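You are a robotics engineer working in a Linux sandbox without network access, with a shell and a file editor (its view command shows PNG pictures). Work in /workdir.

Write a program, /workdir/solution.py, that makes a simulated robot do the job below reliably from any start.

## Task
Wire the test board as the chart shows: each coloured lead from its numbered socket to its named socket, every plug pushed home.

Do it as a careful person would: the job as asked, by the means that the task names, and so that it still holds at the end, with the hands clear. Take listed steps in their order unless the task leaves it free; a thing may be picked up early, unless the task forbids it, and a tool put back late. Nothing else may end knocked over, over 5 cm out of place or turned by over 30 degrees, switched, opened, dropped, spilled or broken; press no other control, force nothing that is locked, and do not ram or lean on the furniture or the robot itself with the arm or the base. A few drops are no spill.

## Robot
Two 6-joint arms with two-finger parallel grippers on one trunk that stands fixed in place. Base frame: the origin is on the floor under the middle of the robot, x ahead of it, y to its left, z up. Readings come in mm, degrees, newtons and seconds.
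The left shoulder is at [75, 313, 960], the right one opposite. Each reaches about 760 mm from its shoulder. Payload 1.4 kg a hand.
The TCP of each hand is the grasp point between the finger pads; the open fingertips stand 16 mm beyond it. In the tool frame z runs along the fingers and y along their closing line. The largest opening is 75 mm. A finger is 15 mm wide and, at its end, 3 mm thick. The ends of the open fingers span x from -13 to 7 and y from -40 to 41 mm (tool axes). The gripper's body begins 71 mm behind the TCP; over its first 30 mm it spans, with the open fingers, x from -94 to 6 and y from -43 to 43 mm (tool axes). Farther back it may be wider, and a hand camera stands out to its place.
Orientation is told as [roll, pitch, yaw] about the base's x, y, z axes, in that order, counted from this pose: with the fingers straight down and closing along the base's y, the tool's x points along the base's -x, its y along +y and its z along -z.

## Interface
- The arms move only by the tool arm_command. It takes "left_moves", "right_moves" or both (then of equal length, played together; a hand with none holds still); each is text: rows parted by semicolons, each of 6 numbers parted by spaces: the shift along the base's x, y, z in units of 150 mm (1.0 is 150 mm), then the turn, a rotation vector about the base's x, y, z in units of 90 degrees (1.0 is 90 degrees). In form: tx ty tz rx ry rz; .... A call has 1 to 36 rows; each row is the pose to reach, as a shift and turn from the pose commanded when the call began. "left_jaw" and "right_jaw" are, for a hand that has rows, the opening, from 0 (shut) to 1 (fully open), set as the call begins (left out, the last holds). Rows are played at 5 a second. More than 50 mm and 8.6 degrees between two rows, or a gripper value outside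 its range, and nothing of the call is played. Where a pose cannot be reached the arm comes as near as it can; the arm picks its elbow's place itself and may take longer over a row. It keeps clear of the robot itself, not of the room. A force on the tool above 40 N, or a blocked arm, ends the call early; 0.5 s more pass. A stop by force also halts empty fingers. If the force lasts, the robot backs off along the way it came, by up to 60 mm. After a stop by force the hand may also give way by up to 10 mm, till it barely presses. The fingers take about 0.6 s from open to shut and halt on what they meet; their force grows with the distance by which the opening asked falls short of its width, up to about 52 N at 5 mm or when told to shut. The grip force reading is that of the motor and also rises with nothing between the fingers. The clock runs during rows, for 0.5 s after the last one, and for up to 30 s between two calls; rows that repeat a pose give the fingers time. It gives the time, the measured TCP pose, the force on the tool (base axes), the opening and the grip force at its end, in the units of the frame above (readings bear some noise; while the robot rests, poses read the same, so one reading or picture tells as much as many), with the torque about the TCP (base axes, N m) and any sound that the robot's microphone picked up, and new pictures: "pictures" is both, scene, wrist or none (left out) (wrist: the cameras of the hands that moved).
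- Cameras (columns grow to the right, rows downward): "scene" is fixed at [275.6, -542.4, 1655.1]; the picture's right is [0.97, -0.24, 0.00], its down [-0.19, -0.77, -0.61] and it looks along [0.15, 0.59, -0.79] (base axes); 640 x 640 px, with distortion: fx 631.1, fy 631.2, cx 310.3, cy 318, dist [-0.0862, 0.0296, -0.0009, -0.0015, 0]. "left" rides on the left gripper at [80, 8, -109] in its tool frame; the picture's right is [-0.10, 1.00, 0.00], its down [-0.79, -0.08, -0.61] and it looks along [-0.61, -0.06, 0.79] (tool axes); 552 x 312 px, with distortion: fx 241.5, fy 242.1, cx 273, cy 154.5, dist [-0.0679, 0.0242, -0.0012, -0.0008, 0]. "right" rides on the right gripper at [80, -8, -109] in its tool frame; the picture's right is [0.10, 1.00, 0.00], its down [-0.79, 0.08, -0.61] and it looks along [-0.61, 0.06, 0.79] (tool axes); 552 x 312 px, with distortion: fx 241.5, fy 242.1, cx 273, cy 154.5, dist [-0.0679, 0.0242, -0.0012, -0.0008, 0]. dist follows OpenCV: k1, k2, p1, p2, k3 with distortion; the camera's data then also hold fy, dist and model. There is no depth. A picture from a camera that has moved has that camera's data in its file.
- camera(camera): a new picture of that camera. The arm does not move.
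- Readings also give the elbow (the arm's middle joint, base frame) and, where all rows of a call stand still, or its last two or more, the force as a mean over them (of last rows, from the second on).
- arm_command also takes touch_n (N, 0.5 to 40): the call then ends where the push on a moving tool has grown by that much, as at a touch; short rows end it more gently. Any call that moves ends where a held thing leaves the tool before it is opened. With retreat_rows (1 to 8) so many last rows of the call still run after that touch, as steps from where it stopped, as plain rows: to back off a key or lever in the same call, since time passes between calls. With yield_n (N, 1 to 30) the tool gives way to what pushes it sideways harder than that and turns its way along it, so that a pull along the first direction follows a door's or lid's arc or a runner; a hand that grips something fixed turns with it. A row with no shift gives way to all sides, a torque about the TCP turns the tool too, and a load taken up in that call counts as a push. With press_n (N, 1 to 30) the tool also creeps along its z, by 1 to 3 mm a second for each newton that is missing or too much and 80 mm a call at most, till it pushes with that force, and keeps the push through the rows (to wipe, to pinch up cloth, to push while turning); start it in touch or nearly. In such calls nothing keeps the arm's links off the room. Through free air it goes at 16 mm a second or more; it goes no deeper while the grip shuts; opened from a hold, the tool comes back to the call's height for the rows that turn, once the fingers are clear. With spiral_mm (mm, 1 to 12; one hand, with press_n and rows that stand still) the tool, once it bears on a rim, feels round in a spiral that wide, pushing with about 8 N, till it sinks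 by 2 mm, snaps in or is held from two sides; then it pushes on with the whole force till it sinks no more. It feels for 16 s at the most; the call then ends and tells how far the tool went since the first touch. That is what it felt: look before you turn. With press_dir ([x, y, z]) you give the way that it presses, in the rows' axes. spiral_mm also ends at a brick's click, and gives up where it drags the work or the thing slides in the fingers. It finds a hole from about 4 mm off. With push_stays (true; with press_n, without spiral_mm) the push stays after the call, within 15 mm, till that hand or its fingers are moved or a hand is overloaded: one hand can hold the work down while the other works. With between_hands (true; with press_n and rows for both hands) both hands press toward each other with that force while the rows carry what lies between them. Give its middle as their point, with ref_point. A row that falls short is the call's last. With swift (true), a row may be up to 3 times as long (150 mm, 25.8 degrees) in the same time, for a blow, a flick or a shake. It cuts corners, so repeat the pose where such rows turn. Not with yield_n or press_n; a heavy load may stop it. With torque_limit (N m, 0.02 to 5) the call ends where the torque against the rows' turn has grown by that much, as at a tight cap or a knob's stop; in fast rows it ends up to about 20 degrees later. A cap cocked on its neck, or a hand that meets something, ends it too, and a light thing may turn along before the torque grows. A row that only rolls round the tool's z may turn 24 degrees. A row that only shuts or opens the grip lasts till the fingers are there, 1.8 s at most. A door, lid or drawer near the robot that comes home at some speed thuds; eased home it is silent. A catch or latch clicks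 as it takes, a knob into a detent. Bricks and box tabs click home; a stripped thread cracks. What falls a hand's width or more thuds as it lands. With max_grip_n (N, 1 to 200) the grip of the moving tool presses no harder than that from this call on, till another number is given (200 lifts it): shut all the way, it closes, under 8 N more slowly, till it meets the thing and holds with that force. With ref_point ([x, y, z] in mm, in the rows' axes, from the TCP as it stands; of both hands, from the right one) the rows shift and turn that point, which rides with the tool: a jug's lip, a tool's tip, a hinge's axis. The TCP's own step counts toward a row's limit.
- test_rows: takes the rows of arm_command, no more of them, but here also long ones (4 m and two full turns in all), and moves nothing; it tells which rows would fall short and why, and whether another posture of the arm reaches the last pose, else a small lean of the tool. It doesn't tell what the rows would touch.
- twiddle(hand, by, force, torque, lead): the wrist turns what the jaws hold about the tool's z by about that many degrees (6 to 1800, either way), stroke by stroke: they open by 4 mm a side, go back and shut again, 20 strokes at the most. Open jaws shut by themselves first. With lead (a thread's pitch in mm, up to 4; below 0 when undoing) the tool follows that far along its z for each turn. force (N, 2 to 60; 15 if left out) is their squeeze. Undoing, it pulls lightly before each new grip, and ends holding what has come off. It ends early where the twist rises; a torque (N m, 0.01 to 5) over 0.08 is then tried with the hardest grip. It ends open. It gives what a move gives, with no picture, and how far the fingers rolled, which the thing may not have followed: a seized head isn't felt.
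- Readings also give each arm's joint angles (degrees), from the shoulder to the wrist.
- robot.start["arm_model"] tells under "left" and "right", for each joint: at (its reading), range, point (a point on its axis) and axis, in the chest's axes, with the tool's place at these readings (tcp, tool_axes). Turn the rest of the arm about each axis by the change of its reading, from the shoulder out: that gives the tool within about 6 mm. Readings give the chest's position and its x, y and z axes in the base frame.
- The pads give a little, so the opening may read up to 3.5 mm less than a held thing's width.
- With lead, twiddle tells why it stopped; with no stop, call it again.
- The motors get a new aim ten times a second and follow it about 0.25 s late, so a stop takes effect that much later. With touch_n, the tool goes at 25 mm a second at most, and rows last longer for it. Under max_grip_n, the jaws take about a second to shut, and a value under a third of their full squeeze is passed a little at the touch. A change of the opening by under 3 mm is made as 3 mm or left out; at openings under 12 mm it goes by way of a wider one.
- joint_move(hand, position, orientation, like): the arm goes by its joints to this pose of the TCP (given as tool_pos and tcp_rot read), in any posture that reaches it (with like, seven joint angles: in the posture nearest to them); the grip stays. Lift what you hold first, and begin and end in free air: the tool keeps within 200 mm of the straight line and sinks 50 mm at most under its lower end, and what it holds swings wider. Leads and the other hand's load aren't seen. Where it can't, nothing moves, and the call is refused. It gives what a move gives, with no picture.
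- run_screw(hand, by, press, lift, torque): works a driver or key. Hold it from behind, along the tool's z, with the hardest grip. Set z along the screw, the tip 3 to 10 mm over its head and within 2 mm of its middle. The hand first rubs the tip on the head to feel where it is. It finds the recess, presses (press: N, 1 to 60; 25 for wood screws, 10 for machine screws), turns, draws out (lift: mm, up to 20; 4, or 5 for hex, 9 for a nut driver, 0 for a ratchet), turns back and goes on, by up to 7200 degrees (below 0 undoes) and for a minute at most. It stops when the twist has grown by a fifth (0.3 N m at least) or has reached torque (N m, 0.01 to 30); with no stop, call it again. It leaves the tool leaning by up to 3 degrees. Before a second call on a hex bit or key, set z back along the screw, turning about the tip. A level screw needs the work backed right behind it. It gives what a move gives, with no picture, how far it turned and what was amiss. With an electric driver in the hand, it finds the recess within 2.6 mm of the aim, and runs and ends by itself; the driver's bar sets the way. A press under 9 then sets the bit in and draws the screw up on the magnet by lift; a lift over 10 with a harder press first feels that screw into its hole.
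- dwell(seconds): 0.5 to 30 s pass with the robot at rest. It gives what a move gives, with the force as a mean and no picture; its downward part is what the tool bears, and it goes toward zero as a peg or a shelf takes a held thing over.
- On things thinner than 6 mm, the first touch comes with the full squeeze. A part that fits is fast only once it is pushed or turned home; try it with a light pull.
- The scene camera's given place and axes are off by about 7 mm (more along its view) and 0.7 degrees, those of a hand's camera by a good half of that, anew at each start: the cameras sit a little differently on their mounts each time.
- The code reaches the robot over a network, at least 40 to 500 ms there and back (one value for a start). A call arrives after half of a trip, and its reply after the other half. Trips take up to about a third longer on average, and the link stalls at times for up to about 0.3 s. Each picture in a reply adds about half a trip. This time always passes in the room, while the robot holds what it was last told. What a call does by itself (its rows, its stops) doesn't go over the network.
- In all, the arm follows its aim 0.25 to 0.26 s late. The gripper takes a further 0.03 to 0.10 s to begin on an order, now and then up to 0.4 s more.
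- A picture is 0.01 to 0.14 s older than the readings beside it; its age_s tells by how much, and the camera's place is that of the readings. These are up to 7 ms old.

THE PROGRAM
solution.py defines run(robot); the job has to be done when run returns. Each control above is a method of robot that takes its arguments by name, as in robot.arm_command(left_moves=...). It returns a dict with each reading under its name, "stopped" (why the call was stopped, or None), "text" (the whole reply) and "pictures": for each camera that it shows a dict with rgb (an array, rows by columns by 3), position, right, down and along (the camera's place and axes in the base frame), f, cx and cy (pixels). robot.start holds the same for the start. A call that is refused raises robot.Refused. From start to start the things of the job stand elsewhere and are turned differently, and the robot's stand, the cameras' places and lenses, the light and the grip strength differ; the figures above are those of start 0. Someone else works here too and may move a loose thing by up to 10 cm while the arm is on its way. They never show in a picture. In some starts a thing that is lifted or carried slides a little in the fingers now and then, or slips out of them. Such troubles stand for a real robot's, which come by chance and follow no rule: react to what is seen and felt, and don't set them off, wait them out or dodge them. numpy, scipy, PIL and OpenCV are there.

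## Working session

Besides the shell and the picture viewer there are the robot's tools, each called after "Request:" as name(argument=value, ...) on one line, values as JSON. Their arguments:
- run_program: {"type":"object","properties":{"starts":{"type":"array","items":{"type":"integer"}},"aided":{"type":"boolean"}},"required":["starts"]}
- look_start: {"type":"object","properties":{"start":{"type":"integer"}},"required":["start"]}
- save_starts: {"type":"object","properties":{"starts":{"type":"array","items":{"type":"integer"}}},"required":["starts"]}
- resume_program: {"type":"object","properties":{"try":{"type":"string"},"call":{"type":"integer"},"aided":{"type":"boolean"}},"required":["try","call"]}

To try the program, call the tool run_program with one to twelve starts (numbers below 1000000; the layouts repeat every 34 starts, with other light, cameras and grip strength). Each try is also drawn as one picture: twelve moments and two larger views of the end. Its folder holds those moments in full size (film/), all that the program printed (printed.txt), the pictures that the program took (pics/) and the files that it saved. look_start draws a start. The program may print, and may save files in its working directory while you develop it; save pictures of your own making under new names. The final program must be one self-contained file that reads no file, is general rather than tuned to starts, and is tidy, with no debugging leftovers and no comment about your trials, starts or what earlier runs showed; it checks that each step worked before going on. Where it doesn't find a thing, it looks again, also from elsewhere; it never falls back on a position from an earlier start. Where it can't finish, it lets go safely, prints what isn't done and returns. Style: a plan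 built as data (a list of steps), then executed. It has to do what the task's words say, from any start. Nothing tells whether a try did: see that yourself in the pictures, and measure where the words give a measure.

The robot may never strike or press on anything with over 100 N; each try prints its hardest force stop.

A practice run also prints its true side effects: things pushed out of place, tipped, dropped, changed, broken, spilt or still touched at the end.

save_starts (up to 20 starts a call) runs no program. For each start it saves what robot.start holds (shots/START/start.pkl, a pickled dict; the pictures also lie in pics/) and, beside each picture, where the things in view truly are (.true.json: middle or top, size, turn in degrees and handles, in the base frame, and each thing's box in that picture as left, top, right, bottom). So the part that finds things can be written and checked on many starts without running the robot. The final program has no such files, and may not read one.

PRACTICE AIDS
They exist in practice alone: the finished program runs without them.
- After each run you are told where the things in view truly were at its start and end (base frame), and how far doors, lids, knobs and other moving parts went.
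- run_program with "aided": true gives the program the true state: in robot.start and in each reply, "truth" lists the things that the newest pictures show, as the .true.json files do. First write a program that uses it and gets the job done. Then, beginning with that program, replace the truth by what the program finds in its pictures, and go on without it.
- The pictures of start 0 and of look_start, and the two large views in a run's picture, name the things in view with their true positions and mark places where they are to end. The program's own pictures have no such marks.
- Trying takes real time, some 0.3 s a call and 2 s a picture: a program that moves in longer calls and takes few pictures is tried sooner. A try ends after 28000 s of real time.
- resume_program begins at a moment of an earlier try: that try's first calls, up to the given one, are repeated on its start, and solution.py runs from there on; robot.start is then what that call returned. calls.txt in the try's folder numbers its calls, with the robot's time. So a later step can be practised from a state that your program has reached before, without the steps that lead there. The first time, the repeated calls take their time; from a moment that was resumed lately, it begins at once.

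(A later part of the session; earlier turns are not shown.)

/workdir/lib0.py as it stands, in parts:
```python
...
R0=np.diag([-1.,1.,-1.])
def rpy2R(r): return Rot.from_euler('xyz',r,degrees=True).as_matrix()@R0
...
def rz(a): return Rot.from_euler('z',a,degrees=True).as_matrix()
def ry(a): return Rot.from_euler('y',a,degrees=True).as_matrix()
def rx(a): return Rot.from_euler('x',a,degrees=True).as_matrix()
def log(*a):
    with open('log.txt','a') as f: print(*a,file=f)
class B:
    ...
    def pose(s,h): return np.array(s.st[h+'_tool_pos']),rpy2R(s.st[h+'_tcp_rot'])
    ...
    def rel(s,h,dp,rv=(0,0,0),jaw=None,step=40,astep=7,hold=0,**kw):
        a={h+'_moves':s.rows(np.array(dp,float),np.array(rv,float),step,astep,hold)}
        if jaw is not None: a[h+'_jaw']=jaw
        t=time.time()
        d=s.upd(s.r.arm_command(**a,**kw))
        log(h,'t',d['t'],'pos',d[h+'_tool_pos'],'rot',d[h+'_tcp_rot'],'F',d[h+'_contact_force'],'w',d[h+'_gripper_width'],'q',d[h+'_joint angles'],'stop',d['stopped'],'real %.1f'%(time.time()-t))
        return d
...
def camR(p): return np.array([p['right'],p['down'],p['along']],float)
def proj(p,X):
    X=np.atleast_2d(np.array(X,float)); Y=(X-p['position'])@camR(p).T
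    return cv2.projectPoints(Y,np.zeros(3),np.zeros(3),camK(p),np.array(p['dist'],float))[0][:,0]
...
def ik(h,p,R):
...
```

View /workdir/v/m.png

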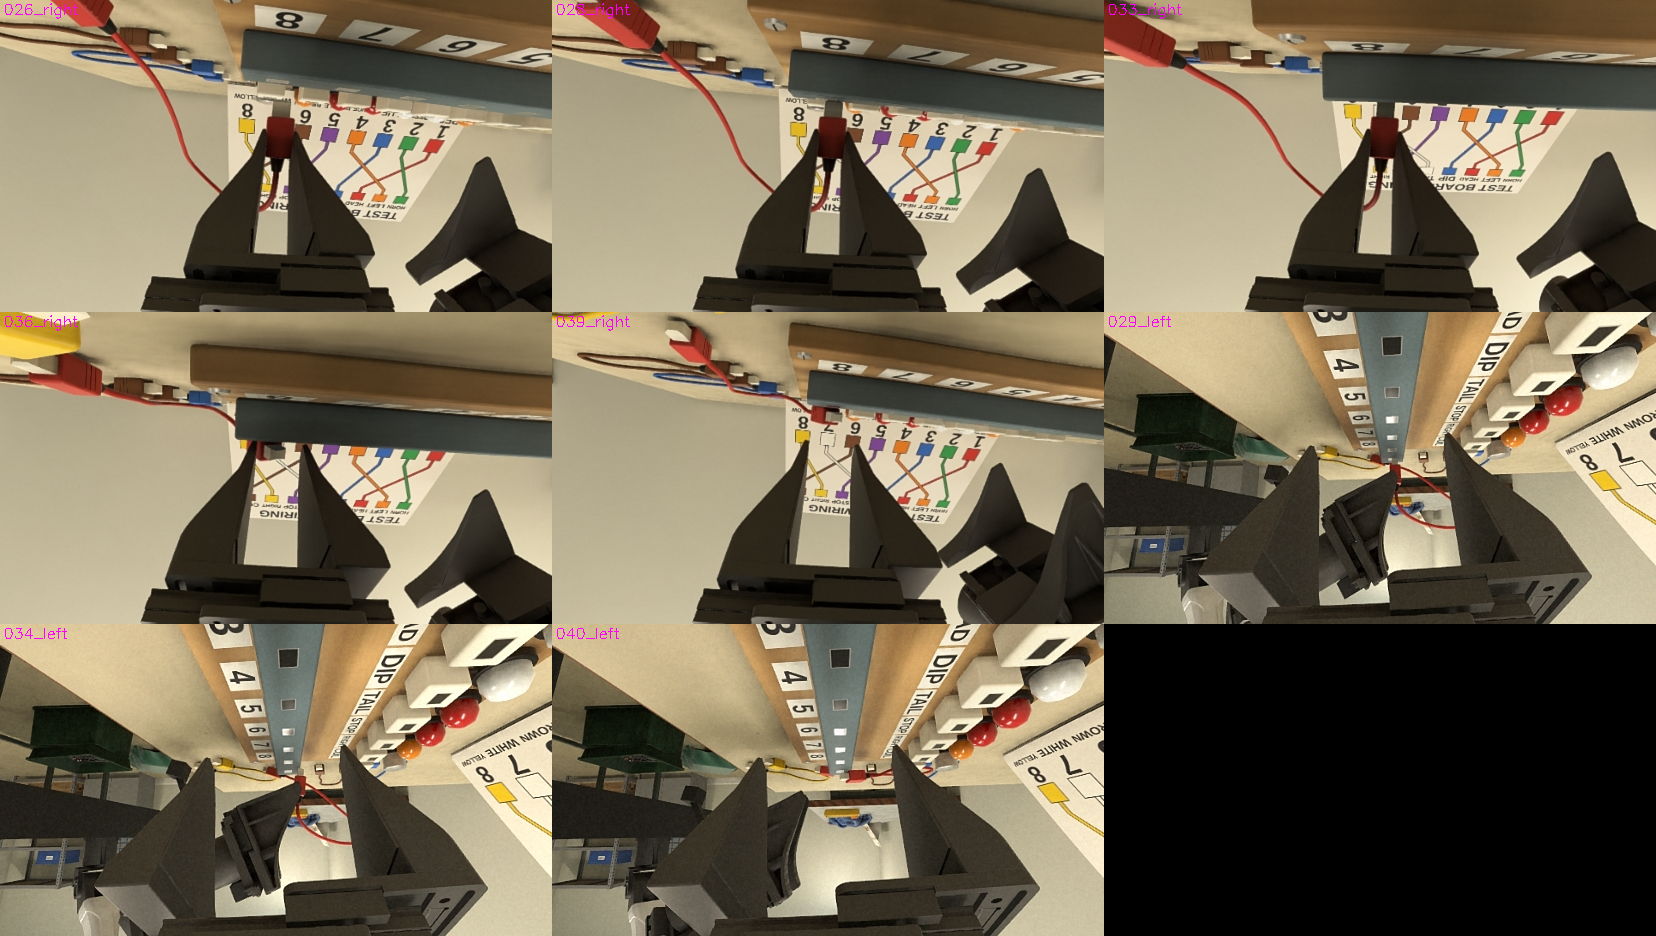

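```bash
cd /workdir && cat >> lib0.py <<'EOF'
def fk(h,q):
    s=1 if h=='left' else -1
    A=rz(-s*q[0]); o=np.array([60,300*s,960.])
    p2=o+A@[20,0,0]; R2=A@ry(q[1]); p3=p2+R2@[0,0,264]
    R3=A@ry(q[1]+q[2]-90); p4=p3+R3@[245,0,60]
    R4=A@ry(q[1]+q[2]+q[3]-180); W=p4+R4@[0,0,-74]
    R5=R4@rx(s*(q[4]-90)); R=R5@rz(s*q[5])@R0
    p=W+166.3*R[:,2]+44*R[:,0]
    ax=np.array([[0,0,-s],A[:,1],A[:,1],A[:,1],s*R4[:,0],s*R5[:,2]]); pt=np.array([o,p2,p3,p4,W,W])
    return p,R,ax,pt
def jac(h,q,at=None):
    p,R,ax,pt=fk(h,q)
    if at is not None: p=at
    return np.vstack([np.cross(ax,p-pt).T,ax.T])
EOF
cat lib0.py > solution.py; cat >> solution.py <<'EOF'
def run(robot):
    b=B(robot)
    h='right'
    pc,Rc=b.pose(h)
    rec=[]
    def mv(p,R,**kw):
        nonlocal pc,Rc
        b.rel(h,p-pc,Rot.from_matrix(R@Rc.T).as_rotvec(),**kw); pc,Rc=np.array(p,float),R
        rec.append((pc,Rc,{k:v for k,v in b.st.items() if k.startswith(h) or k=='t'}))
    rng=np.random.default_rng(0)
    p0=np.array([450,-100,900.]);Ra=ry(-45)@R0
    mv(p0,Ra)
    q0=ik(h,p0,Ra)[0]
    for i in range(30):
        q=q0+rng.normal(size=6)*[1,1,1,2,2,2]*(2 if i<15 else .4)
        mv(*fk(h,q)[:2])
    for i in range(3): mv(pc,Rc,hold=5)
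    # small steps on all joints, there and back
    mv(*fk(h,q0-3)[:2]); mv(*fk(h,q0)[:2])
    for i in list(range(1,4))+list(range(2,-10,-1)):
        mv(*fk(h,q0+i*np.array([.1,.1,.1,.25,.25,.25]))[:2])
    # press the table
    Rb=ry(-30)@R0
    mv(np.array([370,-60,820.]),Rb,jaw=0)
    for z in range(765,700,-6): mv(np.array([370,-60,z*1.]),Rb)
    mv(np.array([370,-60,820.]),Rb)
    pickle.dump(rec,open('rec.pkl','wb'))
EOF
cat > t.py <<'EOF'
from lib0 import *
q=np.array([20,30,100,40,70,25.])
for h in('left','right'):
    p,R,_,_=fk(h,q);print(ik(h,p,R)[0])
    J=jac(h,q)
    for i in range(6):
        dq=np.zeros(6);dq[i]=1e-3;p1,R1,_,_=fk(h,q+dq)
        assert np.allclose(np.r_[p1-p,Rot.from_matrix(R1@R.T).as_rotvec()]/np.radians(1e-3),J[:,i],atol=.05)
EOF
python3 t.py
```

```text
[ 20.  30. 100.  40.  70.  25.]
[ 20.  30. 100.  40.  70.  25.]
```

Request:
run_program(starts=[0])

```text
start 0: the program ran to its end; ended at 87 s after 64 calls; force stops 4, the hardest at 44 N; side effects: none; picture: runs/008_start0/film.png
truly, at the start (base frame, mm): red lead middle [463.0, -318.0, 744.0]; red plug middle [450.0, -218.0, 749.0], turned -4.0 degrees; red plug middle [492.0, -220.0, 747.0], turned -6.0 degrees; green lead middle [576.0, 424.0, 745.0]; green plug middle [532.0, 328.0, 747.0], turned 164.0 degrees; green plug middle [572.0, 329.0, 747.0], turned 162.0 degrees; blue lead middle [646.0, -258.0, 743.0]; blue plug middle [618.0, -162.0, 747.0], turned 4.0 degrees; blue plug middle [660.0, -159.0, 747.0], turned 5.0 degrees; orange lead middle [344.0, 314.0, 743.0]; orange plug middle [349.0, 213.0, 747.0], turned -165.0 degrees; orange plug middle [389.0, 224.0, 747.0], turned -165.0 degrees; purple lead middle [598.0, 425.0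, 744.0]; purple plug middle [642.0, 331.0, 747.0], turned -147.0 degrees; purple plug middle [671.0, 360.0, 747.0], turned -147.0 degrees; brown lead middle [572.0, -289.0, 743.0]
truly, at the end (base frame, mm): red lead middle [463.0, -318.0, 744.0]; red plug middle [450.0, -218.0, 749.0], turned -4.0 degrees; red plug middle [492.0, -220.0, 747.0], turned -6.0 degrees; green lead middle [576.0, 424.0, 745.0]; green plug middle [532.0, 328.0, 747.0], turned 164.0 degrees; green plug middle [572.0, 329.0, 747.0], turned 162.0 degrees; blue lead middle [646.0, -258.0, 743.0]; blue plug middle [618.0, -162.0, 747.0], turned 4.0 degrees; blue plug middle [660.0, -159.0, 747.0], turned 5.0 degrees; orange lead middle [344.0, 314.0, 743.0]; orange plug middle [349.0, 213.0, 747.0], turned -165.0 degrees; orange plug middle [389.0, 224.0, 747.0], turned -165.0 degrees; purple lead middle [598.0, 425.0, 744.0]; purple plug middle [642.0, 331.0, 747.0], turned -147.0 degrees; purple plug middle [671.0, 360.0, 747.0], turned -147.0 degrees; brown lead middle [572.0, -289.0, 743.0]
```

```bash
cd /workdir && cat > t.py <<'EOF'
from lib0 import *
np.set_printoptions(precision=2,suppress=True,linewidth=170)
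rec=pickle.load(open('runs/008_start0/rec.pkl','rb'))
h='right';E=[];T=[]
for i,(pc,Rc,s) in enumerate(rec):
    qc=ik(h,pc,Rc)[0]; q=np.delete(s[h+'_joint angles'],2)
    q2=ik(h,s[h+'_tool_pos'],rpy2R(s[h+'_tcp_rot']))[0]
    J=jac(h,q); tau=J[:3].T@np.array(s[h+'_contact_force'])/1000+J[3:].T@s[h+'_torque']
    E.append(qc-q);T.append(tau)
    if i<4 or i>=28: print(i,qc-q,tau,np.array(s[h+'_tool_pos'])-pc,s[h+'_contact_force'] if i>50 else '')
E=np.array(E);T=np.array(T)
for j in range(6):
    print(j,np.polyfit(np.radians(E[:51,j]),T[:51,j],1),np.corrcoef(E[:51,j],T[:51,j])[0,1],np.percentile(E[:51,j],[3,50,97]))
EOF
python3 t.py
```

```text
0 [-0.42 -0.5   0.16 -0.12  0.1   0.18] [-0.32  0.38  1.86  1.24  0.16 -0.19] [-1.4  2.8 -2.5] 
1 [-0.17 -0.57  0.34  0.2  -0.35  0.13] [ 0.59 -0.02 -1.32 -0.89 -0.23  0.08] [ 1.22  1.3  -1.78] 
2 [ 0.09 -0.21  0.05 -0.18 -0.1  -0.35] [-0.42  0.29  1.19  0.79  0.22 -0.1 ] [-0.13 -0.92 -1.9 ] 
3 [ 0.33 -0.14 -0.23  0.55  0.22  0.12] [ 0.18 -0.06 -1.48 -1.01 -0.17  0.07] [ 1.62 -1.8  -0.71] 
28 [-0.03 -0.1   0.39  0.04 -0.03 -0.11] [ 0.69  0.02 -1.34 -0.98 -0.34  0.24] [1.94 1.3  1.86] 
29 [-0.06 -0.03  0.19  0.12 -0.07  0.38] [-0.34  0.11  1.27  0.84  0.17 -0.12] [0.61 0.84 1.22] 
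30 [-0.07 -0.26  0.27  0.1  -0.35 -0.11] [-0.06  0.75  0.51  0.1  -0.    0.01] [ 1.03  0.04 -0.25] 
31 [ 0.03 -0.26  0.37  0.   -0.35 -0.11] [-0.01  0.74  0.73  0.27 -0.01  0.04] [1.83 0.24 0.65] 
32 [ 0.03 -0.26  0.37  0.   -0.35 -0.11] [ 0.4   0.59  0.6   0.21 -0.16  0.04] [1.93 0.24 0.75] 
33 [ 0.03 -0.26  0.47  0.   -0.35 -0.11] [ 0.42  0.6   0.43  0.09 -0.21  0.11] [2.03 0.34 0.95] 
34 [ 0.48 -0.3  -0.14 -0.02  0.3   0.08] [ 0.45  0.52 -0.41 -0.4  -0.24  0.15] [ 0.79 -2.96 -3.34] 
35 [-0.12 -0.    0.26  0.28  0.2   0.38] [ 0.09 -0.51 -1.06 -0.59 -0.05  0.02] [1.4 2.1 2. ] 
36 [-0.12 -0.1   0.36 -0.17  0.05 -0.07] [-0.7   0.23  1.41  0.93  0.31 -0.16] [0.47 2.24 1.29] 
37 [-0.12 -0.   -0.04  0.18  0.3   0.18] [ 0.22 -0.27 -1.08 -0.68 -0.14  0.04] [-0.25  1.19 -0.14] 
38 [-0.02 -0.1   0.16  0.13  0.25  0.33] [ 0.01  0.21  1.03  0.65 -0.02 -0.12] [1.03 1.15 1.01] 
39 [-0.02 -0.2   0.56 -0.42 -0.    0.08] [ 0.08 -0.57 -0.63 -0.27  0.01  0.04] [0.85 0.59 0.96] 
40 [-0.02 -0.2   0.46 -0.67 -0.15 -0.17] [ 0.27  0.23 -0.21 -0.23 -0.12  0.03] [-0.43 -0.16 -0.41] 
41 [-0.12 -0.2   0.26 -0.52 -0.3  -0.22] [ 0.59 -0.13 -0.92 -0.61 -0.25  0.11] [-0.8 -0.  -0.7] 
42 [-0.12 -0.2   0.16 -0.47 -0.45 -0.17] [ 0.59  0.19 -0.56 -0.44 -0.26  0.09] [-0.77 -0.33 -0.8 ] 
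43 [-0.22 -0.2   0.26 -0.32 -0.6  -0.22] [ 0.36 -0.18 -0.95 -0.62 -0.15  0.13] [-0.23  0.04 -0.82] 
44 [ 0.08 -0.2   0.36 -0.57 -0.35 -0.37] [ 0.32  0.6   1.09  0.58 -0.11  0.04] [ 0.11 -1.28 -0.95] 
45 [-0.02 -0.1  -0.04 -0.32 -0.5  -0.42] [-0.05  0.09 -0.31 -0.25 -0.    0.09] [-0.45 -1.68 -1.4 ] 
46 [-0.02 -0.2   0.06 -0.27 -0.35 -0.07] [ 0.29  0.36 -0.12 -0.18 -0.11  0.07] [-0.2  -1.28 -1.26] 
47 [-0.02 -0.2   0.36 -0.32 -0.5  -0.22] [ 0.17 -0.43 -1.34 -0.79 -0.1   0.11] [ 0.65 -0.47  0.16] 
48 [ 0.08 -0.2   0.36 -0.57 -0.25 -0.47] [0.01 0.63 0.98 0.53 0.01 0.01] [ 0.01 -0.75 -0.93] 
49 [-0.12 -0.3   0.36 -0.52 -0.4  -0.62] [-0.17  0.49  0.47  0.2   0.04  0.04] [-0.03 -0.02 -0.44] 
50 [-0.02 -0.1   0.16 -0.27 -0.35 -0.07] [ 0.69  0.47 -1.05 -0.8  -0.34  0.14] [-0.07 -0.88 -0.17] 
51 [-0.33  0.    0.    0.13 -0.29 -0.19] [-0.08 -0.28  0.73  0.59  0.08 -0.14] [-0.1  1.7  0.7] [-2.4, -2.4, 1.8]
52 [-0.23  0.52 -0.25 -0.54 -0.29 -0.29] [ 0.01 -0.49 -0.03  0.13  0.04 -0.04] [-1.9 -0.5  1.7] [-0.7, -0.5, 1.9]
53 [-0.23  0.43 -0.35 -0.44 -0.29 -0.29] [-0.06 -0.48 -0.44 -0.13  0.11 -0.05] [-2.5 -0.8  1.6] [0.6, 0.2, 1.2]
54 [-0.13  0.95 -0.09 -1.23 -0.29 -0.19] [ 0.2  -4.85 -0.55  0.8   0.35 -0.17] [-2.1 -1.8  4.3] [-6.8, -4.6, 17.5]
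55 [-0.23  1.5   0.14 -2.61 -0.69  0.01] [ 1.   -8.3  -1.33  1.16  0.31 -0.12] [-2.6 -2.4  8. ] [-11.7, -5.4, 29.5]
56 [-0.53  2.67  0.74 -4.37 -1.19  0.31] [ 1.03 -4.4  -0.99  0.46  0.01 -0.11] [-2.1 -1.9 16.3] [-6.2, -1.5, 15.1]
57 [-0.53  3.15  0.9  -5.52 -1.29  0.41] [ 1.42 -8.5  -2.06  0.73  0.16 -0.07] [-2.9 -2.9 19. ] [-10.7, -3.4, 28.8]
58 [-0.73  4.75  1.03 -6.95 -1.49  0.61] [ 0.97 -4.76 -1.28  0.35 -0.   -0.02] [-2.  -1.9 28.1] [-6.0, -1.4, 15.9]
59 [-0.73  5.56  1.03 -7.86 -1.59  0.61] [ 1.36 -8.42 -1.99  0.78  0.23 -0.09] [-2.4 -2.4 31.9] [-10.7, -3.6, 28.6]
60 [-0.93  6.89  1.2  -9.36 -1.89  1.01] [ 0.64 -4.09 -0.42  0.79  0.15 -0.15] [-2.1 -1.6 40.1] [-6.5, -3.0, 15.0]
61 [ -1.03   7.54   1.34 -10.54  -2.29   1.01] [ 1.94 -9.31 -2.58  0.6   0.08 -0.02] [-2.7 -2.2 43.8] [-11.6, -2.4, 30.8]
62 [ -1.23   8.89   1.44 -11.9   -2.49   1.31] [ 0.46 -4.92 -0.85  0.68  0.29 -0.12] [-2.1 -1.3 52.3] [-6.5, -3.5, 17.2]
63 [ -1.23   4.6    5.6  -12.27  -2.39   1.41] [-0.13  0.54 -0.18 -0.44 -0.02  0.03] [-4.7 -3.6 45.2] [2.0, 1.0, -2.2]
0 [3.88 0.09] 0.031226453624765962 [-0.32 -0.03  0.26]
1 [-32.72   0.05] -0.31917889176803016 [-0.51 -0.14  0.55]
2 [20.   -0.15] 0.11254392505055033 [-0.66  0.19  0.5 ]
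3 [-18.65  -0.13] -0.2132330026385409 [-0.76 -0.04  0.6 ]
4 [ 3.73 -0.04] 0.12845758431352705 [-0.55 -0.15  0.41]
5 [-0.88  0.02] -0.04883079136350232 [-0.51 -0.07  0.42]
```

```bash
cd /workdir && cat lib0.py > solution.py; cat >> solution.py <<'EOF'
def run(robot):
    b=B(robot)
    h='right'
    pc,Rc=b.pose(h)
    rec=[]
    def mv(p,R,**kw):
        nonlocal pc,Rc
        b.rel(h,p-pc,Rot.from_matrix(R@Rc.T).as_rotvec(),**kw); pc,Rc=np.array(p,float),R
        rec.append((pc,Rc,{k:v for k,v in b.st.items() if k.startswith(h) or k in('t','stopped')}))
    Rb=ry(-35)@R0
    mv(np.array([400,-60,900.]),Rb,jaw=0)
    mv(np.array([390,-60,790.]),Rb,hold=5)
    for z in list(range(756,741,-2)): mv(np.array([390,-60,z*1.]),Rb,hold=5)
    mv(pc,Rc,hold=30)
    for dx,dy in [(3,0),(6,0),(3,0),(0,0),(-3,0),(0,0),(0,3),(0,6),(0,0),(0,-6)]: mv(np.array([390+dx,-60+dy,742.]),Rb,hold=5)
    mv(np.array([390,-60,790.]),Rb,hold=5)
    pickle.dump(rec,open('rec.pkl','wb'))
EOF
cat > t.py <<'EOF'
from lib0 import *
import sys
np.set_printoptions(precision=2,suppress=True,linewidth=190)
rec=pickle.load(open(sys.argv[1]+'/rec.pkl','rb'))
h='right';E=[];T=[]
for i,(pc,Rc,s) in enumerate(rec[1:]):
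    qc=ik(h,pc,Rc)[0]; q=np.delete(s[h+'_joint angles'],2)
    J=jac(h,q); tau=J[:3].T@np.array(s[h+'_mean force'])/1000+J[3:].T@s[h+'_torque']
    E.append(qc-q);T.append(tau)
    print(i,qc-q,tau,np.array(s[h+'_tool_pos'])-pc,s[h+'_mean force'],s['stopped'])
E=np.array(E);T=np.array(T)
for j in range(6):
    print(j,np.polyfit(np.radians(E[:,j]),T[:,j],1),np.corrcoef(E[:,j],T[:,j])[0,1])
EOF
```

```text
(no output)
```

Request:
run_program(starts=[0])

```text
start 0: the program ran to its end; ended at 54 s after 22 calls; force stops 1, the hardest at 43 N; side effects: none; picture: runs/009_start0/film.png
truly, at the start (base frame, mm): red lead middle [463.0, -318.0, 744.0]; red plug middle [450.0, -218.0, 749.0], turned -4.0 degrees; red plug middle [492.0, -220.0, 747.0], turned -6.0 degrees; green lead middle [576.0, 424.0, 745.0]; green plug middle [532.0, 328.0, 747.0], turned 164.0 degrees; green plug middle [572.0, 329.0, 747.0], turned 162.0 degrees; blue lead middle [646.0, -258.0, 743.0]; blue plug middle [618.0, -162.0, 747.0], turned 4.0 degrees; blue plug middle [660.0, -159.0, 747.0], turned 5.0 degrees; orange lead middle [344.0, 314.0, 743.0]; orange plug middle [349.0, 213.0, 747.0], turned -165.0 degrees; orange plug middle [389.0, 224.0, 747.0], turned -165.0 degrees; purple lead middle [598.0, 425.0, 744.0]; purple plug middle [642.0, 331.0, 747.0], turned -147.0 degrees; purple plug middle [671.0, 360.0, 747.0], turned -147.0 degrees; brown lead middle [572.0, -289.0, 743.0]
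truly, at the end (base frame, mm): red lead middle [463.0, -318.0, 744.0]; red plug middle [450.0, -218.0, 749.0], turned -4.0 degrees; red plug middle [492.0, -220.0, 747.0], turned -6.0 degrees; green lead middle [576.0, 424.0, 745.0]; green plug middle [532.0, 328.0, 747.0], turned 164.0 degrees; green plug middle [572.0, 329.0, 747.0], turned 162.0 degrees; blue lead middle [646.0, -258.0, 743.0]; blue plug middle [618.0, -162.0, 747.0], turned 4.0 degrees; blue plug middle [660.0, -159.0, 747.0], turned 5.0 degrees; orange lead middle [344.0, 314.0, 743.0]; orange plug middle [349.0, 213.0, 747.0], turned -165.0 degrees; orange plug middle [389.0, 224.0, 747.0], turned -165.0 degrees; purple lead middle [598.0, 425.0, 744.0]; purple plug middle [642.0, 331.0, 747.0], turned -147.0 degrees; purple plug middle [671.0, 360.0, 747.0], turned -147.0 degrees; brown lead middle [572.0, -289.0, 743.0]
```

```bash
cd /workdir && python3 t.py runs/009_start0
```

```text
0 [-0.04 -0.34  0.15  0.03  0.27  0.29] [-0.15 -0.52 -0.34 -0.06  0.09 -0.08] [-0.4  1.  -1.5] [0.38, -0.35, 1.52] None
1 [-0.04  0.32  0.07 -0.64 -0.13  0.19] [ 0.54 -3.34 -1.08 -0.    0.1  -0.07] [-0.5 -0.8  1.4] [-3.44, -0.93, 10.6] None
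2 [-0.14  0.57  0.21 -1.03 -0.33  0.29] [ 0.51 -4.32 -0.86  0.33  0.3  -0.13] [-0.6 -0.8  3.1] [-5.7, -2.56, 14.62] None
3 [-0.34  0.62  0.45 -1.62 -0.73  0.29] [ 0.99 -6.36 -1.08  0.55  0.34 -0.13] [-0.6 -1.2  4.4] [-9.4, -3.73, 21.68] None
4 [-0.34  0.98  0.48 -2.01 -0.93  0.29] [ 1.42 -7.59 -1.85  0.33  0.31 -0.13] [-0.6 -1.3  6.1] [-10.0, -2.88, 24.94] None
5 [-0.44  1.14  0.51 -2.3  -1.13  0.39] [ 1.79 -9.21 -2.21  0.41  0.37 -0.12] [-1.  -1.5  7. ] [-12.36, -3.33, 30.32] None
6 [-0.54  1.3   0.53 -2.58 -1.23  0.39] [ 1.85 -9.04 -1.57  0.72  0.38 -0.19] [-1.3 -1.7  7.9] [-13.81, -4.37, 30.68] None
7 [-0.54  1.26  0.66 -3.07 -1.33  0.49] [ 1.97 -9.79 -1.33  1.    0.44 -0.13] [-2.4 -2.4  7.4] [-15.97, -5.24, 33.92] None
8 [-0.74  2.32  0.77 -3.75 -1.93  0.89] [  2.16 -10.78  -1.99   0.84   0.63  -0.28] [-0.4 -1.5 14.7] [-16.27, -5.14, 36.39] stopped in row 3 (right hand): the force on the tool passed its limit at 43 N (the readings are from after the stop); the commanded pose is now the measured one
9 [-0.74  2.22  0.77 -3.75 -1.93  0.89] [ 1.2  -5.1  -1.11  0.27  0.13 -0.04] [-0.4 -1.3 14.7] [-7.55, -1.76, 16.84] None
10 [-0.85  2.42  0.69 -4.37 -1.78  0.59] [ 1.52 -4.68 -0.24  0.75  0.02 -0.08] [-2.9 -1.5 14.8] [-9.81, -2.43, 16.76] None
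11 [-1.06  2.52  0.69 -4.99 -1.62  0.6 ] [ 2.21 -6.1  -0.62  0.83 -0.08 -0.07] [-5.3 -1.9 14.6] [-12.27, -2.1, 21.27] None
12 [-0.95  2.32  0.99 -4.67 -1.88  0.89] [ 1.27 -5.85 -2.35 -0.26  0.12 -0.04] [-2.9 -1.2 14.9] [-5.33, 0.0, 17.58] None
13 [-0.74  2.32  0.87 -3.95 -1.83  1.19] [ 1.08 -5.09 -2.33 -0.45  0.1  -0.05] [-0.2 -1.3 15.1] [-3.8, 0.37, 14.78] None
14 [-0.72  2.13  0.85 -3.12 -2.29  1.3 ] [ 0.74 -4.37 -2.25 -0.55  0.18 -0.04] [ 1.8 -0.9 15.2] [-2.27, 0.5, 12.33] None
15 [-0.94  2.32  0.67 -3.45 -2.23  0.99] [ 1.1  -4.28 -0.41  0.52  0.22 -0.12] [-0.7 -1.2 14.9] [-7.95, -2.44, 14.96] None
16 [-0.68  2.3   0.78 -4.1  -2.17  1.33] [ 0.59 -4.74 -0.36  0.67  0.39 -0.13] [-0.8 -3.7 14.9] [-8.02, -4.05, 16.68] None
17 [-0.73  2.28  0.88 -4.55 -2.81  1.57] [ 0.42 -4.8  -0.22  0.82  0.56 -0.21] [-0.7 -6.1 14.7] [-8.13, -4.66, 17.19] None
18 [-0.94  2.22  0.87 -3.95 -2.33  0.99] [ 1.78 -5.37 -2.33 -0.38 -0.04 -0.02] [-0.2 -1.4 15. ] [-5.47, 1.41, 15.87] None
19 [-1.05  2.18  0.95 -3.34 -1.57  0.31] [ 2.09 -5.06 -2.31 -0.49 -0.26  0.09] [-0.1  3.8 15. ] [-5.66, 2.36, 14.73] None
20 [-0.64  0.86  1.05 -3.17 -1.13  0.79] [-0.17  0.74  0.36  0.04 -0.03 -0.02] [-2.7 -1.4  7.2] [0.75, -0.11, -2.15] None
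0 [-66.94   0.46] -0.501876066878584
1 [-48.33  -4.13] -0.26169501266021744
2 [-32.34  -0.89] -0.17607190749472615
3 [-2.81  0.13] -0.13558284435728518
4 [-1.68  0.16] -0.10382909831374013
5 [-1.21 -0.08] -0.11131537481737412
```

```bash
cd /workdir && cat > ba.py <<'EOF'
from lib0 import *
from scipy.optimize import least_squares
from scipy.ndimage import map_coordinates
np.set_printoptions(precision=2,suppress=True,linewidth=170)
views=[pickle.load(open(f'runs/005_start0/a{i}.pkl','rb'))['pictures']['right'] for i in range(8)]+[pickle.load(open(f'runs/003_start0/a{i}.pkl','rb'))['pictures']['right'] for i in (3,4,6)]
names=['lw','lv0','lv1','nw','nv0','nv1','hw','hd','vr','zs','gw','gd','zs0']
par=np.array([30,-41,-19,40,56,70,11,9,98,20,11,9,20.])
def rect(u,w,v0,v1,z,pol,n=3):
    out=[]
    for t in np.linspace(.2,.8,n):
        out+=[((v0+(v1-v0)*t,u-w/2,z),(0,1,0),pol),((v0+(v1-v0)*t,u+w/2,z),(0,-1,0),pol),((v0,u-w/2+w*t,z),(1,0,0),pol),((v1,u-w/2+w*t,z),(-1,0,0),pol)]
    return out
def model(p):
    d=dict(zip(names,p));o=[]
    for i in range(8):
        u=(3.5-i)*42
        o+=rect(u,d['lw'],d['lv0'],d['lv1'],0,1,4)+[x for x in rect(u,d['nw'],d['nv0'],d['nv1'],0,1,4) if x[1][0]!=0]+rect(u,d['hw'],d['vr']-d['hd']/2,d['vr']+d['hd']/2,d['zs'],-1)+rect(u,d['gw'],-d['gd']/2,d['gd']/2,d['zs0'],-1)
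    return np.array([x[0] for x in o]),np.array([x[1] for x in o],float),np.array([x[2] for x in o])
O=np.array([478,65.5,757.])
def cam(v,d):
    c=dict(v);c['position']=v['position']+d[:3];R=camR(v)@Rot.from_rotvec(d[3:]/100).as_matrix().T
    c['right'],c['down'],c['along']=R;return c
def search(v,c,X,N,pol,r):
    g=v['rgb'][...,2].astype(float)*.7+v['rgb'][...,1]*.3
    Y=(X-c['position'])@camR(c).T
    u=proj(c,X);T=np.cross(N,[0,0,1]);t=proj(c,X+T*.5)-u;n=np.c_[t[:,1],-t[:,0]];n/=np.linalg.norm(n,axis=1)[:,None]
    n*=np.sign(((proj(c,X+N*.5)-u)*n).sum(1))[:,None]
    s=np.arange(-r-1,r+1.01,.25);P=u[:,None]+n[:,None]*s[None,:,None]
    I=map_coordinates(g,[P[...,1],P[...,0]],order=3,mode='nearest');D=(I[:,4:]-I[:,:-4])*pol[:,None];ss=s[2:-2]
    k=np.clip(D.argmax(1),1,len(ss)-2);i=np.arange(len(k));a,b,e=D[i,k-1],D[i,k],D[i,k+1]
    off=ss[k]+.25*.5*(a-e)/np.minimum(a-2*b+e,-1e-6)
    ok=(b>15)&(abs(off)<r)&(Y[:,2]>20)&(u[:,0]>4)&(u[:,0]<548)&(u[:,1]>4)&(u[:,1]<308)&(abs(Y[:,0]/Y[:,2])<1.4)&((pol<0)|(I.min(1)>35))&(np.linalg.norm(proj(c,X+N*9)-u,axis=1)>4)
    return ok,u+n*off[:,None],n
D=np.zeros((len(views),6))
for it,r in enumerate([7,6,5,4,3,2,2,1.5]):
    X,N,pol=model(par);obs=[search(v,cam(v,d),X+O,N,pol,r) for v,d in zip(views,D)]
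    def res(x):
        X=model(x[:len(par)])[0]+O;o=[]
        for v,d,(ok,u,n) in zip(views,x[len(par):].reshape(-1,6),obs):
            o.append(((proj(cam(v,d),X[ok])-u[ok])*n[ok]).sum(1));o.append(d*.1)
        o.append((x[:len(par)]-par)*(3 if it<2 else .02))
        return np.concatenate(o)
    s=least_squares(res,np.r_[par,D.ravel()],loss='cauchy',f_scale=max(.3,r/4),max_nfev=15)
    par=s.x[:len(par)];D=s.x[len(par):].reshape(-1,6)
    print(r,np.median(abs(s.fun)),par)
print(dict(zip(names,par.round(2).tolist())));print(D)
ims=[]
for k in (1,2,4,5):
    v=views[k];im=cv2.resize(v['rgb'][...,::-1],None,fx=1.5,fy=1.5,interpolation=cv2.INTER_CUBIC)
    for u in proj(cam(v,D[k]),model(par)[0]+O)[obs[k][0]]: cv2.circle(im,tuple(int(round(a)) for a in (u+.5)*1.5-.5),1,(255,0,255),-1)
    ims.append(im)
cv2.imwrite('v/m.png',np.vstack([np.hstack(ims[:2]),np.hstack(ims[2:])]))
pickle.dump([cam(v,d) for v,d in zip(views,D)],open('ba_views.pkl','wb'))
EOF
python3 ba.py
```

```text
7 0.20177315719708064 [ 30.12 -41.19 -19.29  40.    56.1   66.39  11.73   8.3   95.35  20.63  11.11   7.93  21.76]
6 0.14947888689567518 [ 30.14 -41.28 -19.37  40.    55.99  62.07  11.99   8.5   95.08  20.22  11.33   7.91  21.66]
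5 0.1613978793720881 [ 30.14 -41.56 -19.69  32.7   54.83  59.08  12.06   8.39  95.    18.69  11.34   7.84  21.26]
4 0.13402177914597982 [ 30.13 -41.28 -19.32  35.44  55.84  59.98  12.07   8.55  95.01  20.5   11.33   7.91  21.68]
3 0.11897476450279611 [ 30.13 -41.13 -19.08  31.95  56.48  60.38  12.07   8.64  95.02  21.52  11.33   7.94  21.94]
2 0.10829502814706264 [ 30.13 -41.05 -18.96  31.05  56.82  60.76  12.07   8.68  95.04  21.96  11.33   7.95  22.07]
2 0.1078163188643253 [ 30.13 -41.05 -18.96  31.03  56.81  60.88  12.07   8.68  95.05  21.94  11.33   7.94  22.07]
1.5 0.10524321089904089 [ 30.13 -41.04 -18.94  30.87  56.87  60.92  12.07   8.69  95.06  22.01  11.33   7.94  22.08]
{'lw': 30.13, 'lv0': -41.04, 'lv1': -18.94, 'nw': 30.87, 'nv0': 56.87, 'nv1': 60.92, 'hw': 12.07, 'hd': 8.69, 'vr': 95.06, 'zs': 22.01, 'gw': 11.33, 'gd': 7.94, 'zs0': 22.08}
[[-1.73  0.68 -0.95 -0.4  -0.22 -0.37]
 [-1.15  0.27 -1.75 -0.6  -0.15 -0.47]
 [-1.27  1.25 -1.07 -0.45 -0.34 -0.43]
 [-1.92  0.57 -3.16 -1.07  0.01  0.17]
 [-1.34  0.29 -2.9  -0.98  0.03  0.18]
 [ 2.    3.81 -0.81 -0.18 -0.25  0.05]
 [ 2.02  2.77 -1.75 -0.5  -0.09 -0.51]
 [-4.67  4.66 -1.33 -0.57  0.05  0.13]
 [-1.86  1.97 -2.58 -0.87 -0.44 -0.07]
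 [-1.64  0.9  -0.82  0.15 -0.15 -0.56]
 [ 1.87 -4.51  1.9  -1.21  2.39  2.95]]
```

View /workdir/v/m.png

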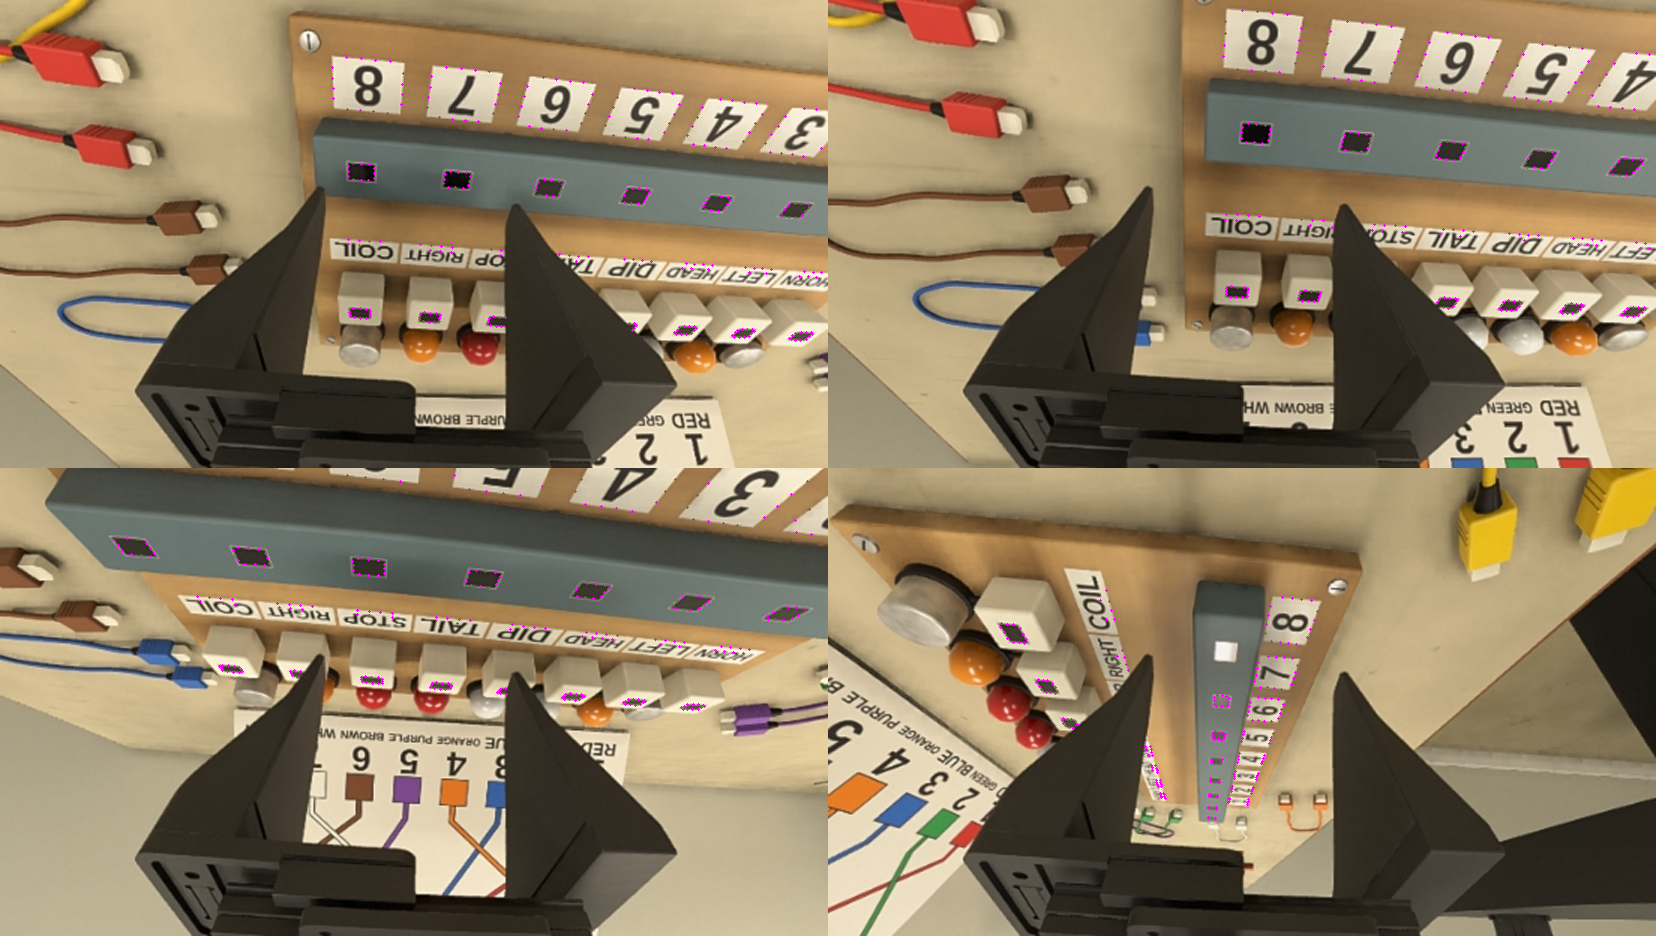

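```bash
cd /workdir && cat > t.py <<'EOF'
from lib0 import *
V=pickle.load(open('ba_views.pkl','rb'))
O=np.array([478,65.5,757.])
def ortho(v,z,u0,u1,v0,v1,s=4):
    uu,vv=np.meshgrid(np.arange(u0,u1,1/s),np.arange(v0,v1,1/s))
    P=proj(v,np.c_[vv.ravel(),uu.ravel(),np.full(uu.size,z)]+O).astype(np.float32).reshape(*uu.shape,2)
    im=cv2.remap(v['rgb'][...,::-1].copy(),P[...,0],P[...,1],cv2.INTER_CUBIC)
    for u in range(u0,u1,10):
        for w in range(v0,v1,10):
            cv2.circle(im,(int((u-u0)*s),int((w-v0)*s)),2 if u%50==0 and w%50==0 else 1,(255,0,255) if u%50 and w%50 else (0,0,255),-1)
    return im
a=[ortho(V[1],0,-200,-100,-70,170),ortho(V[5],0,-200,-100,-70,170),ortho(V[2],22,-200,-100,-70,170),ortho(V[5],22,-200,-100,-70,170)]
cv2.imwrite('v/m.png',np.hstack(a))
EOF
python3 t.py
```

```text
(no output)
```

View /workdir/v/m.png

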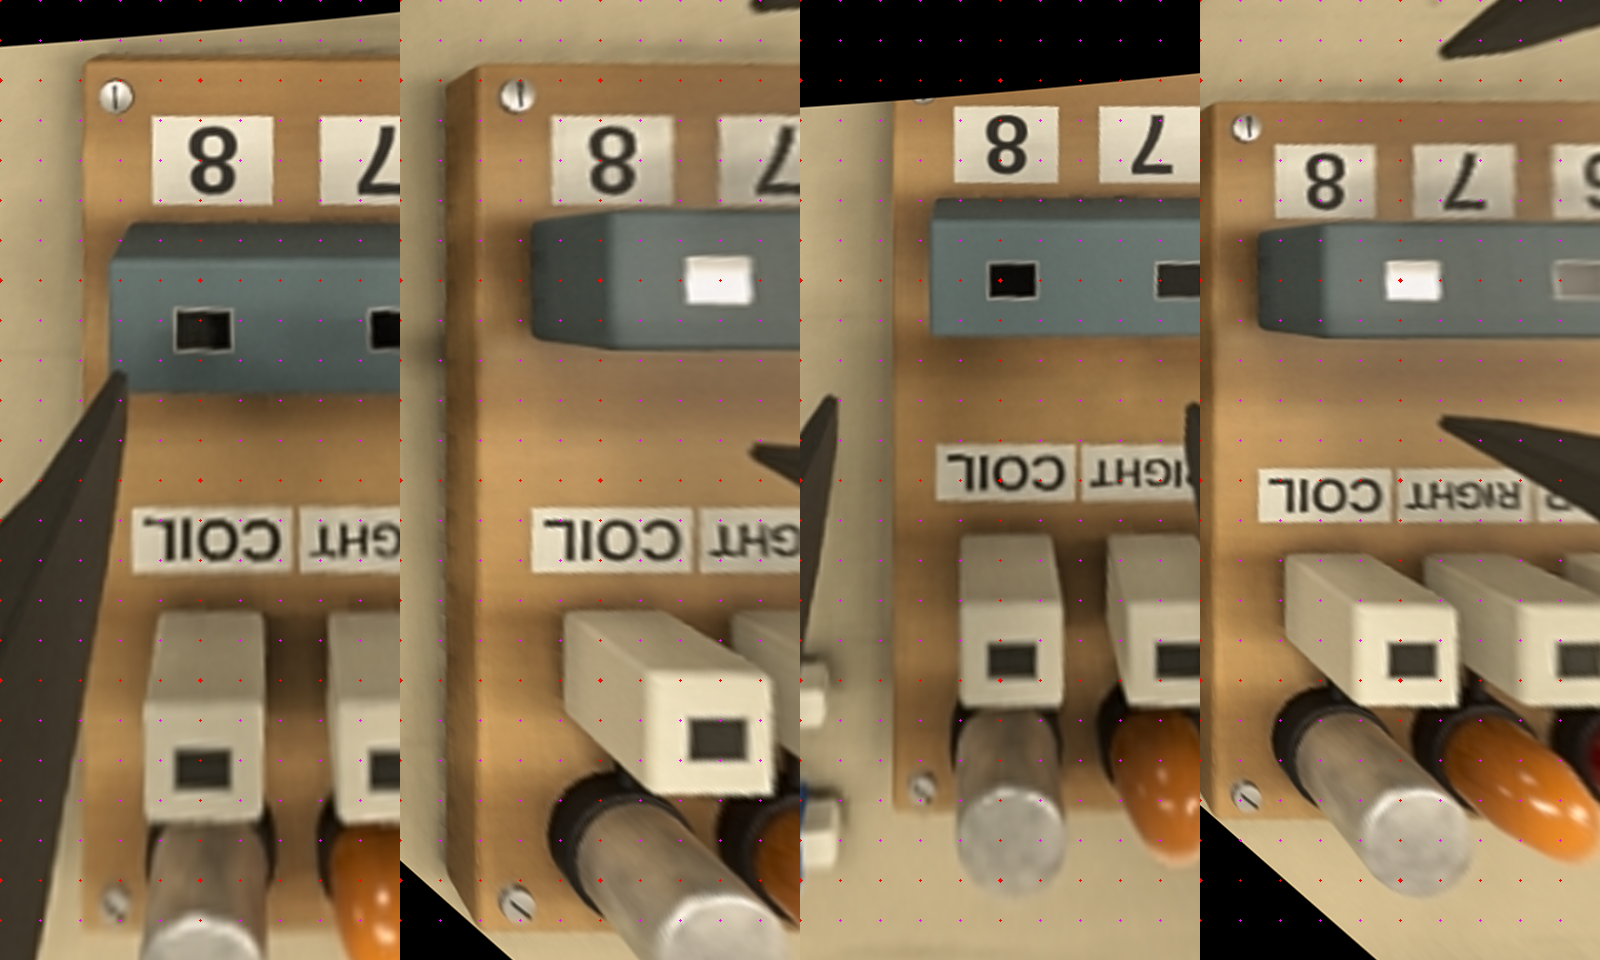

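```bash
cd /workdir && cat > t.py <<'EOF'
from lib0 import *
np.set_printoptions(precision=1,suppress=True,linewidth=170)
S=2.
xs=np.arange(150,800,S);ys=np.arange(-450,550,S)
def ortho(v,z):
    yy,xx=np.meshgrid(ys,xs)
    X=np.c_[xx.ravel(),yy.ravel(),np.full(xx.size,z)]
    Y=(X-v['position'])@camR(v).T
    P=proj(v,X).astype(np.float32);P[(Y[:,2]<10)|(np.hypot(Y[:,0],Y[:,1])>1.5*Y[:,2])]=-9
    P=P.reshape(*xx.shape,2)
    im=cv2.remap(v['rgb'],P[...,0],P[...,1],cv2.INTER_LINEAR).astype(np.float32)+8
    c=np.log(im[...,0]/im[...,2]); ok=im.max(2)>75
    return np.where(ok,np.clip(c-np.median(c[ok]),-.5,.5),0).astype(np.float32) if ok.any() else c*0
def kern(a):
    g=np.arange(-100,101)*S;yy,xx=np.meshgrid(g,g)
    c,s=np.cos(np.radians(a)),np.sin(np.radians(a));v=xx*c+yy*s;u=-xx*s+yy*c
    A=((abs(u)<179)&(v>-54)&(v<80)&((v<-18)|(v>45)))*1.
    A[(abs(u)<165)&(abs(v+30)<11)&(abs(u%42-21)<15)]=-1;A[(abs(u)<167)&(abs(v-65)<8)]=-1
    Bk=((abs(u)<167)&(abs(v)<14))*-1.
    return A.astype(np.float32),Bk.astype(np.float32)
K={a:kern(a) for a in range(-20,21,1)}
out=[]
for i in range(34):
    d=pickle.load(open(f'shots/{i}/start.pkl','rb'));v=d['pictures']['scene']
    o0,o1=ortho(v,754),ortho(v,776);best=(-1e9,)
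    for a,(A,Bk) in K.items():
        m=cv2.filter2D(o0,-1,A,borderType=0)+cv2.filter2D(o1,-1,Bk,borderType=0);k=np.unravel_index(m.argmax(),m.shape)
        best=max(best,(m.max(),xs[k[0]],ys[k[1]],a))
    out.append(best[1:]);print(i,np.array(best),end=' ')
out=np.array(out);np.save('boards.npy',out);print(out.min(0),out.max(0))
EOF
python3 t.py
```

```text
0 [2043.4  484.    52.    -1. ] 1 [1959.2  404.    94.     1. ] 2 [1586.  398.   56.    1.] 3 [881.5 408.  110.   -1. ] 4 [1812.9  340.   176.     1. ] 5 [1257.5  428.    78.    -1. ] 6 [1889.9  470.    32.    -1. ] 7 [1373.4  424.   126.    -1. ] 8 [1981.4  370.    14.     1. ] 9 [1604.2  366.    -2.    -1. ] 10 [1994.5  496.    16.    -1. ] 11 [1628.8  366.    62.     1. ] 12 [879.2 476.  128.   -1. ] 13 [2070.2  420.    38.    -1. ] 14 [1977.4  484.   170.     1. ] 15 [1965.8  446.     2.    -1. ] 16 [1969.8  412.   -28.    -1. ] 17 [2019.3  420.   -50.     1. ] 18 [1942.9  420.   -18.     1. ] 19 [1902.  370.   72.   -1.] 20 [2066.1  480.    56.     1. ] 21 [1511.2  426.   100.     1. ] 22 [1830.2  490.    18.    -1. ] 23 [1792.4  424.   -34.    -1. ] 24 [1703.9  394.   124.     1. ] 25 [1983.7  474.    14.     1. ] 26 [1584.4  364.   164.     1. ] 27 [2083.6  464.   128.     1. ] 28 [987.1 436.  112.   -1. ] 29 [1356.  376.  104.   -1.] 30 [1361.2  378.    90.    -1. ] 31 [2096.4  378.   102.     1. ] 32 [1737.1  412.    44.     1. ] 33 [1741.2  426.   -10.    -1. ] [340. -50.  -1.] [496. 176.   1.]
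```

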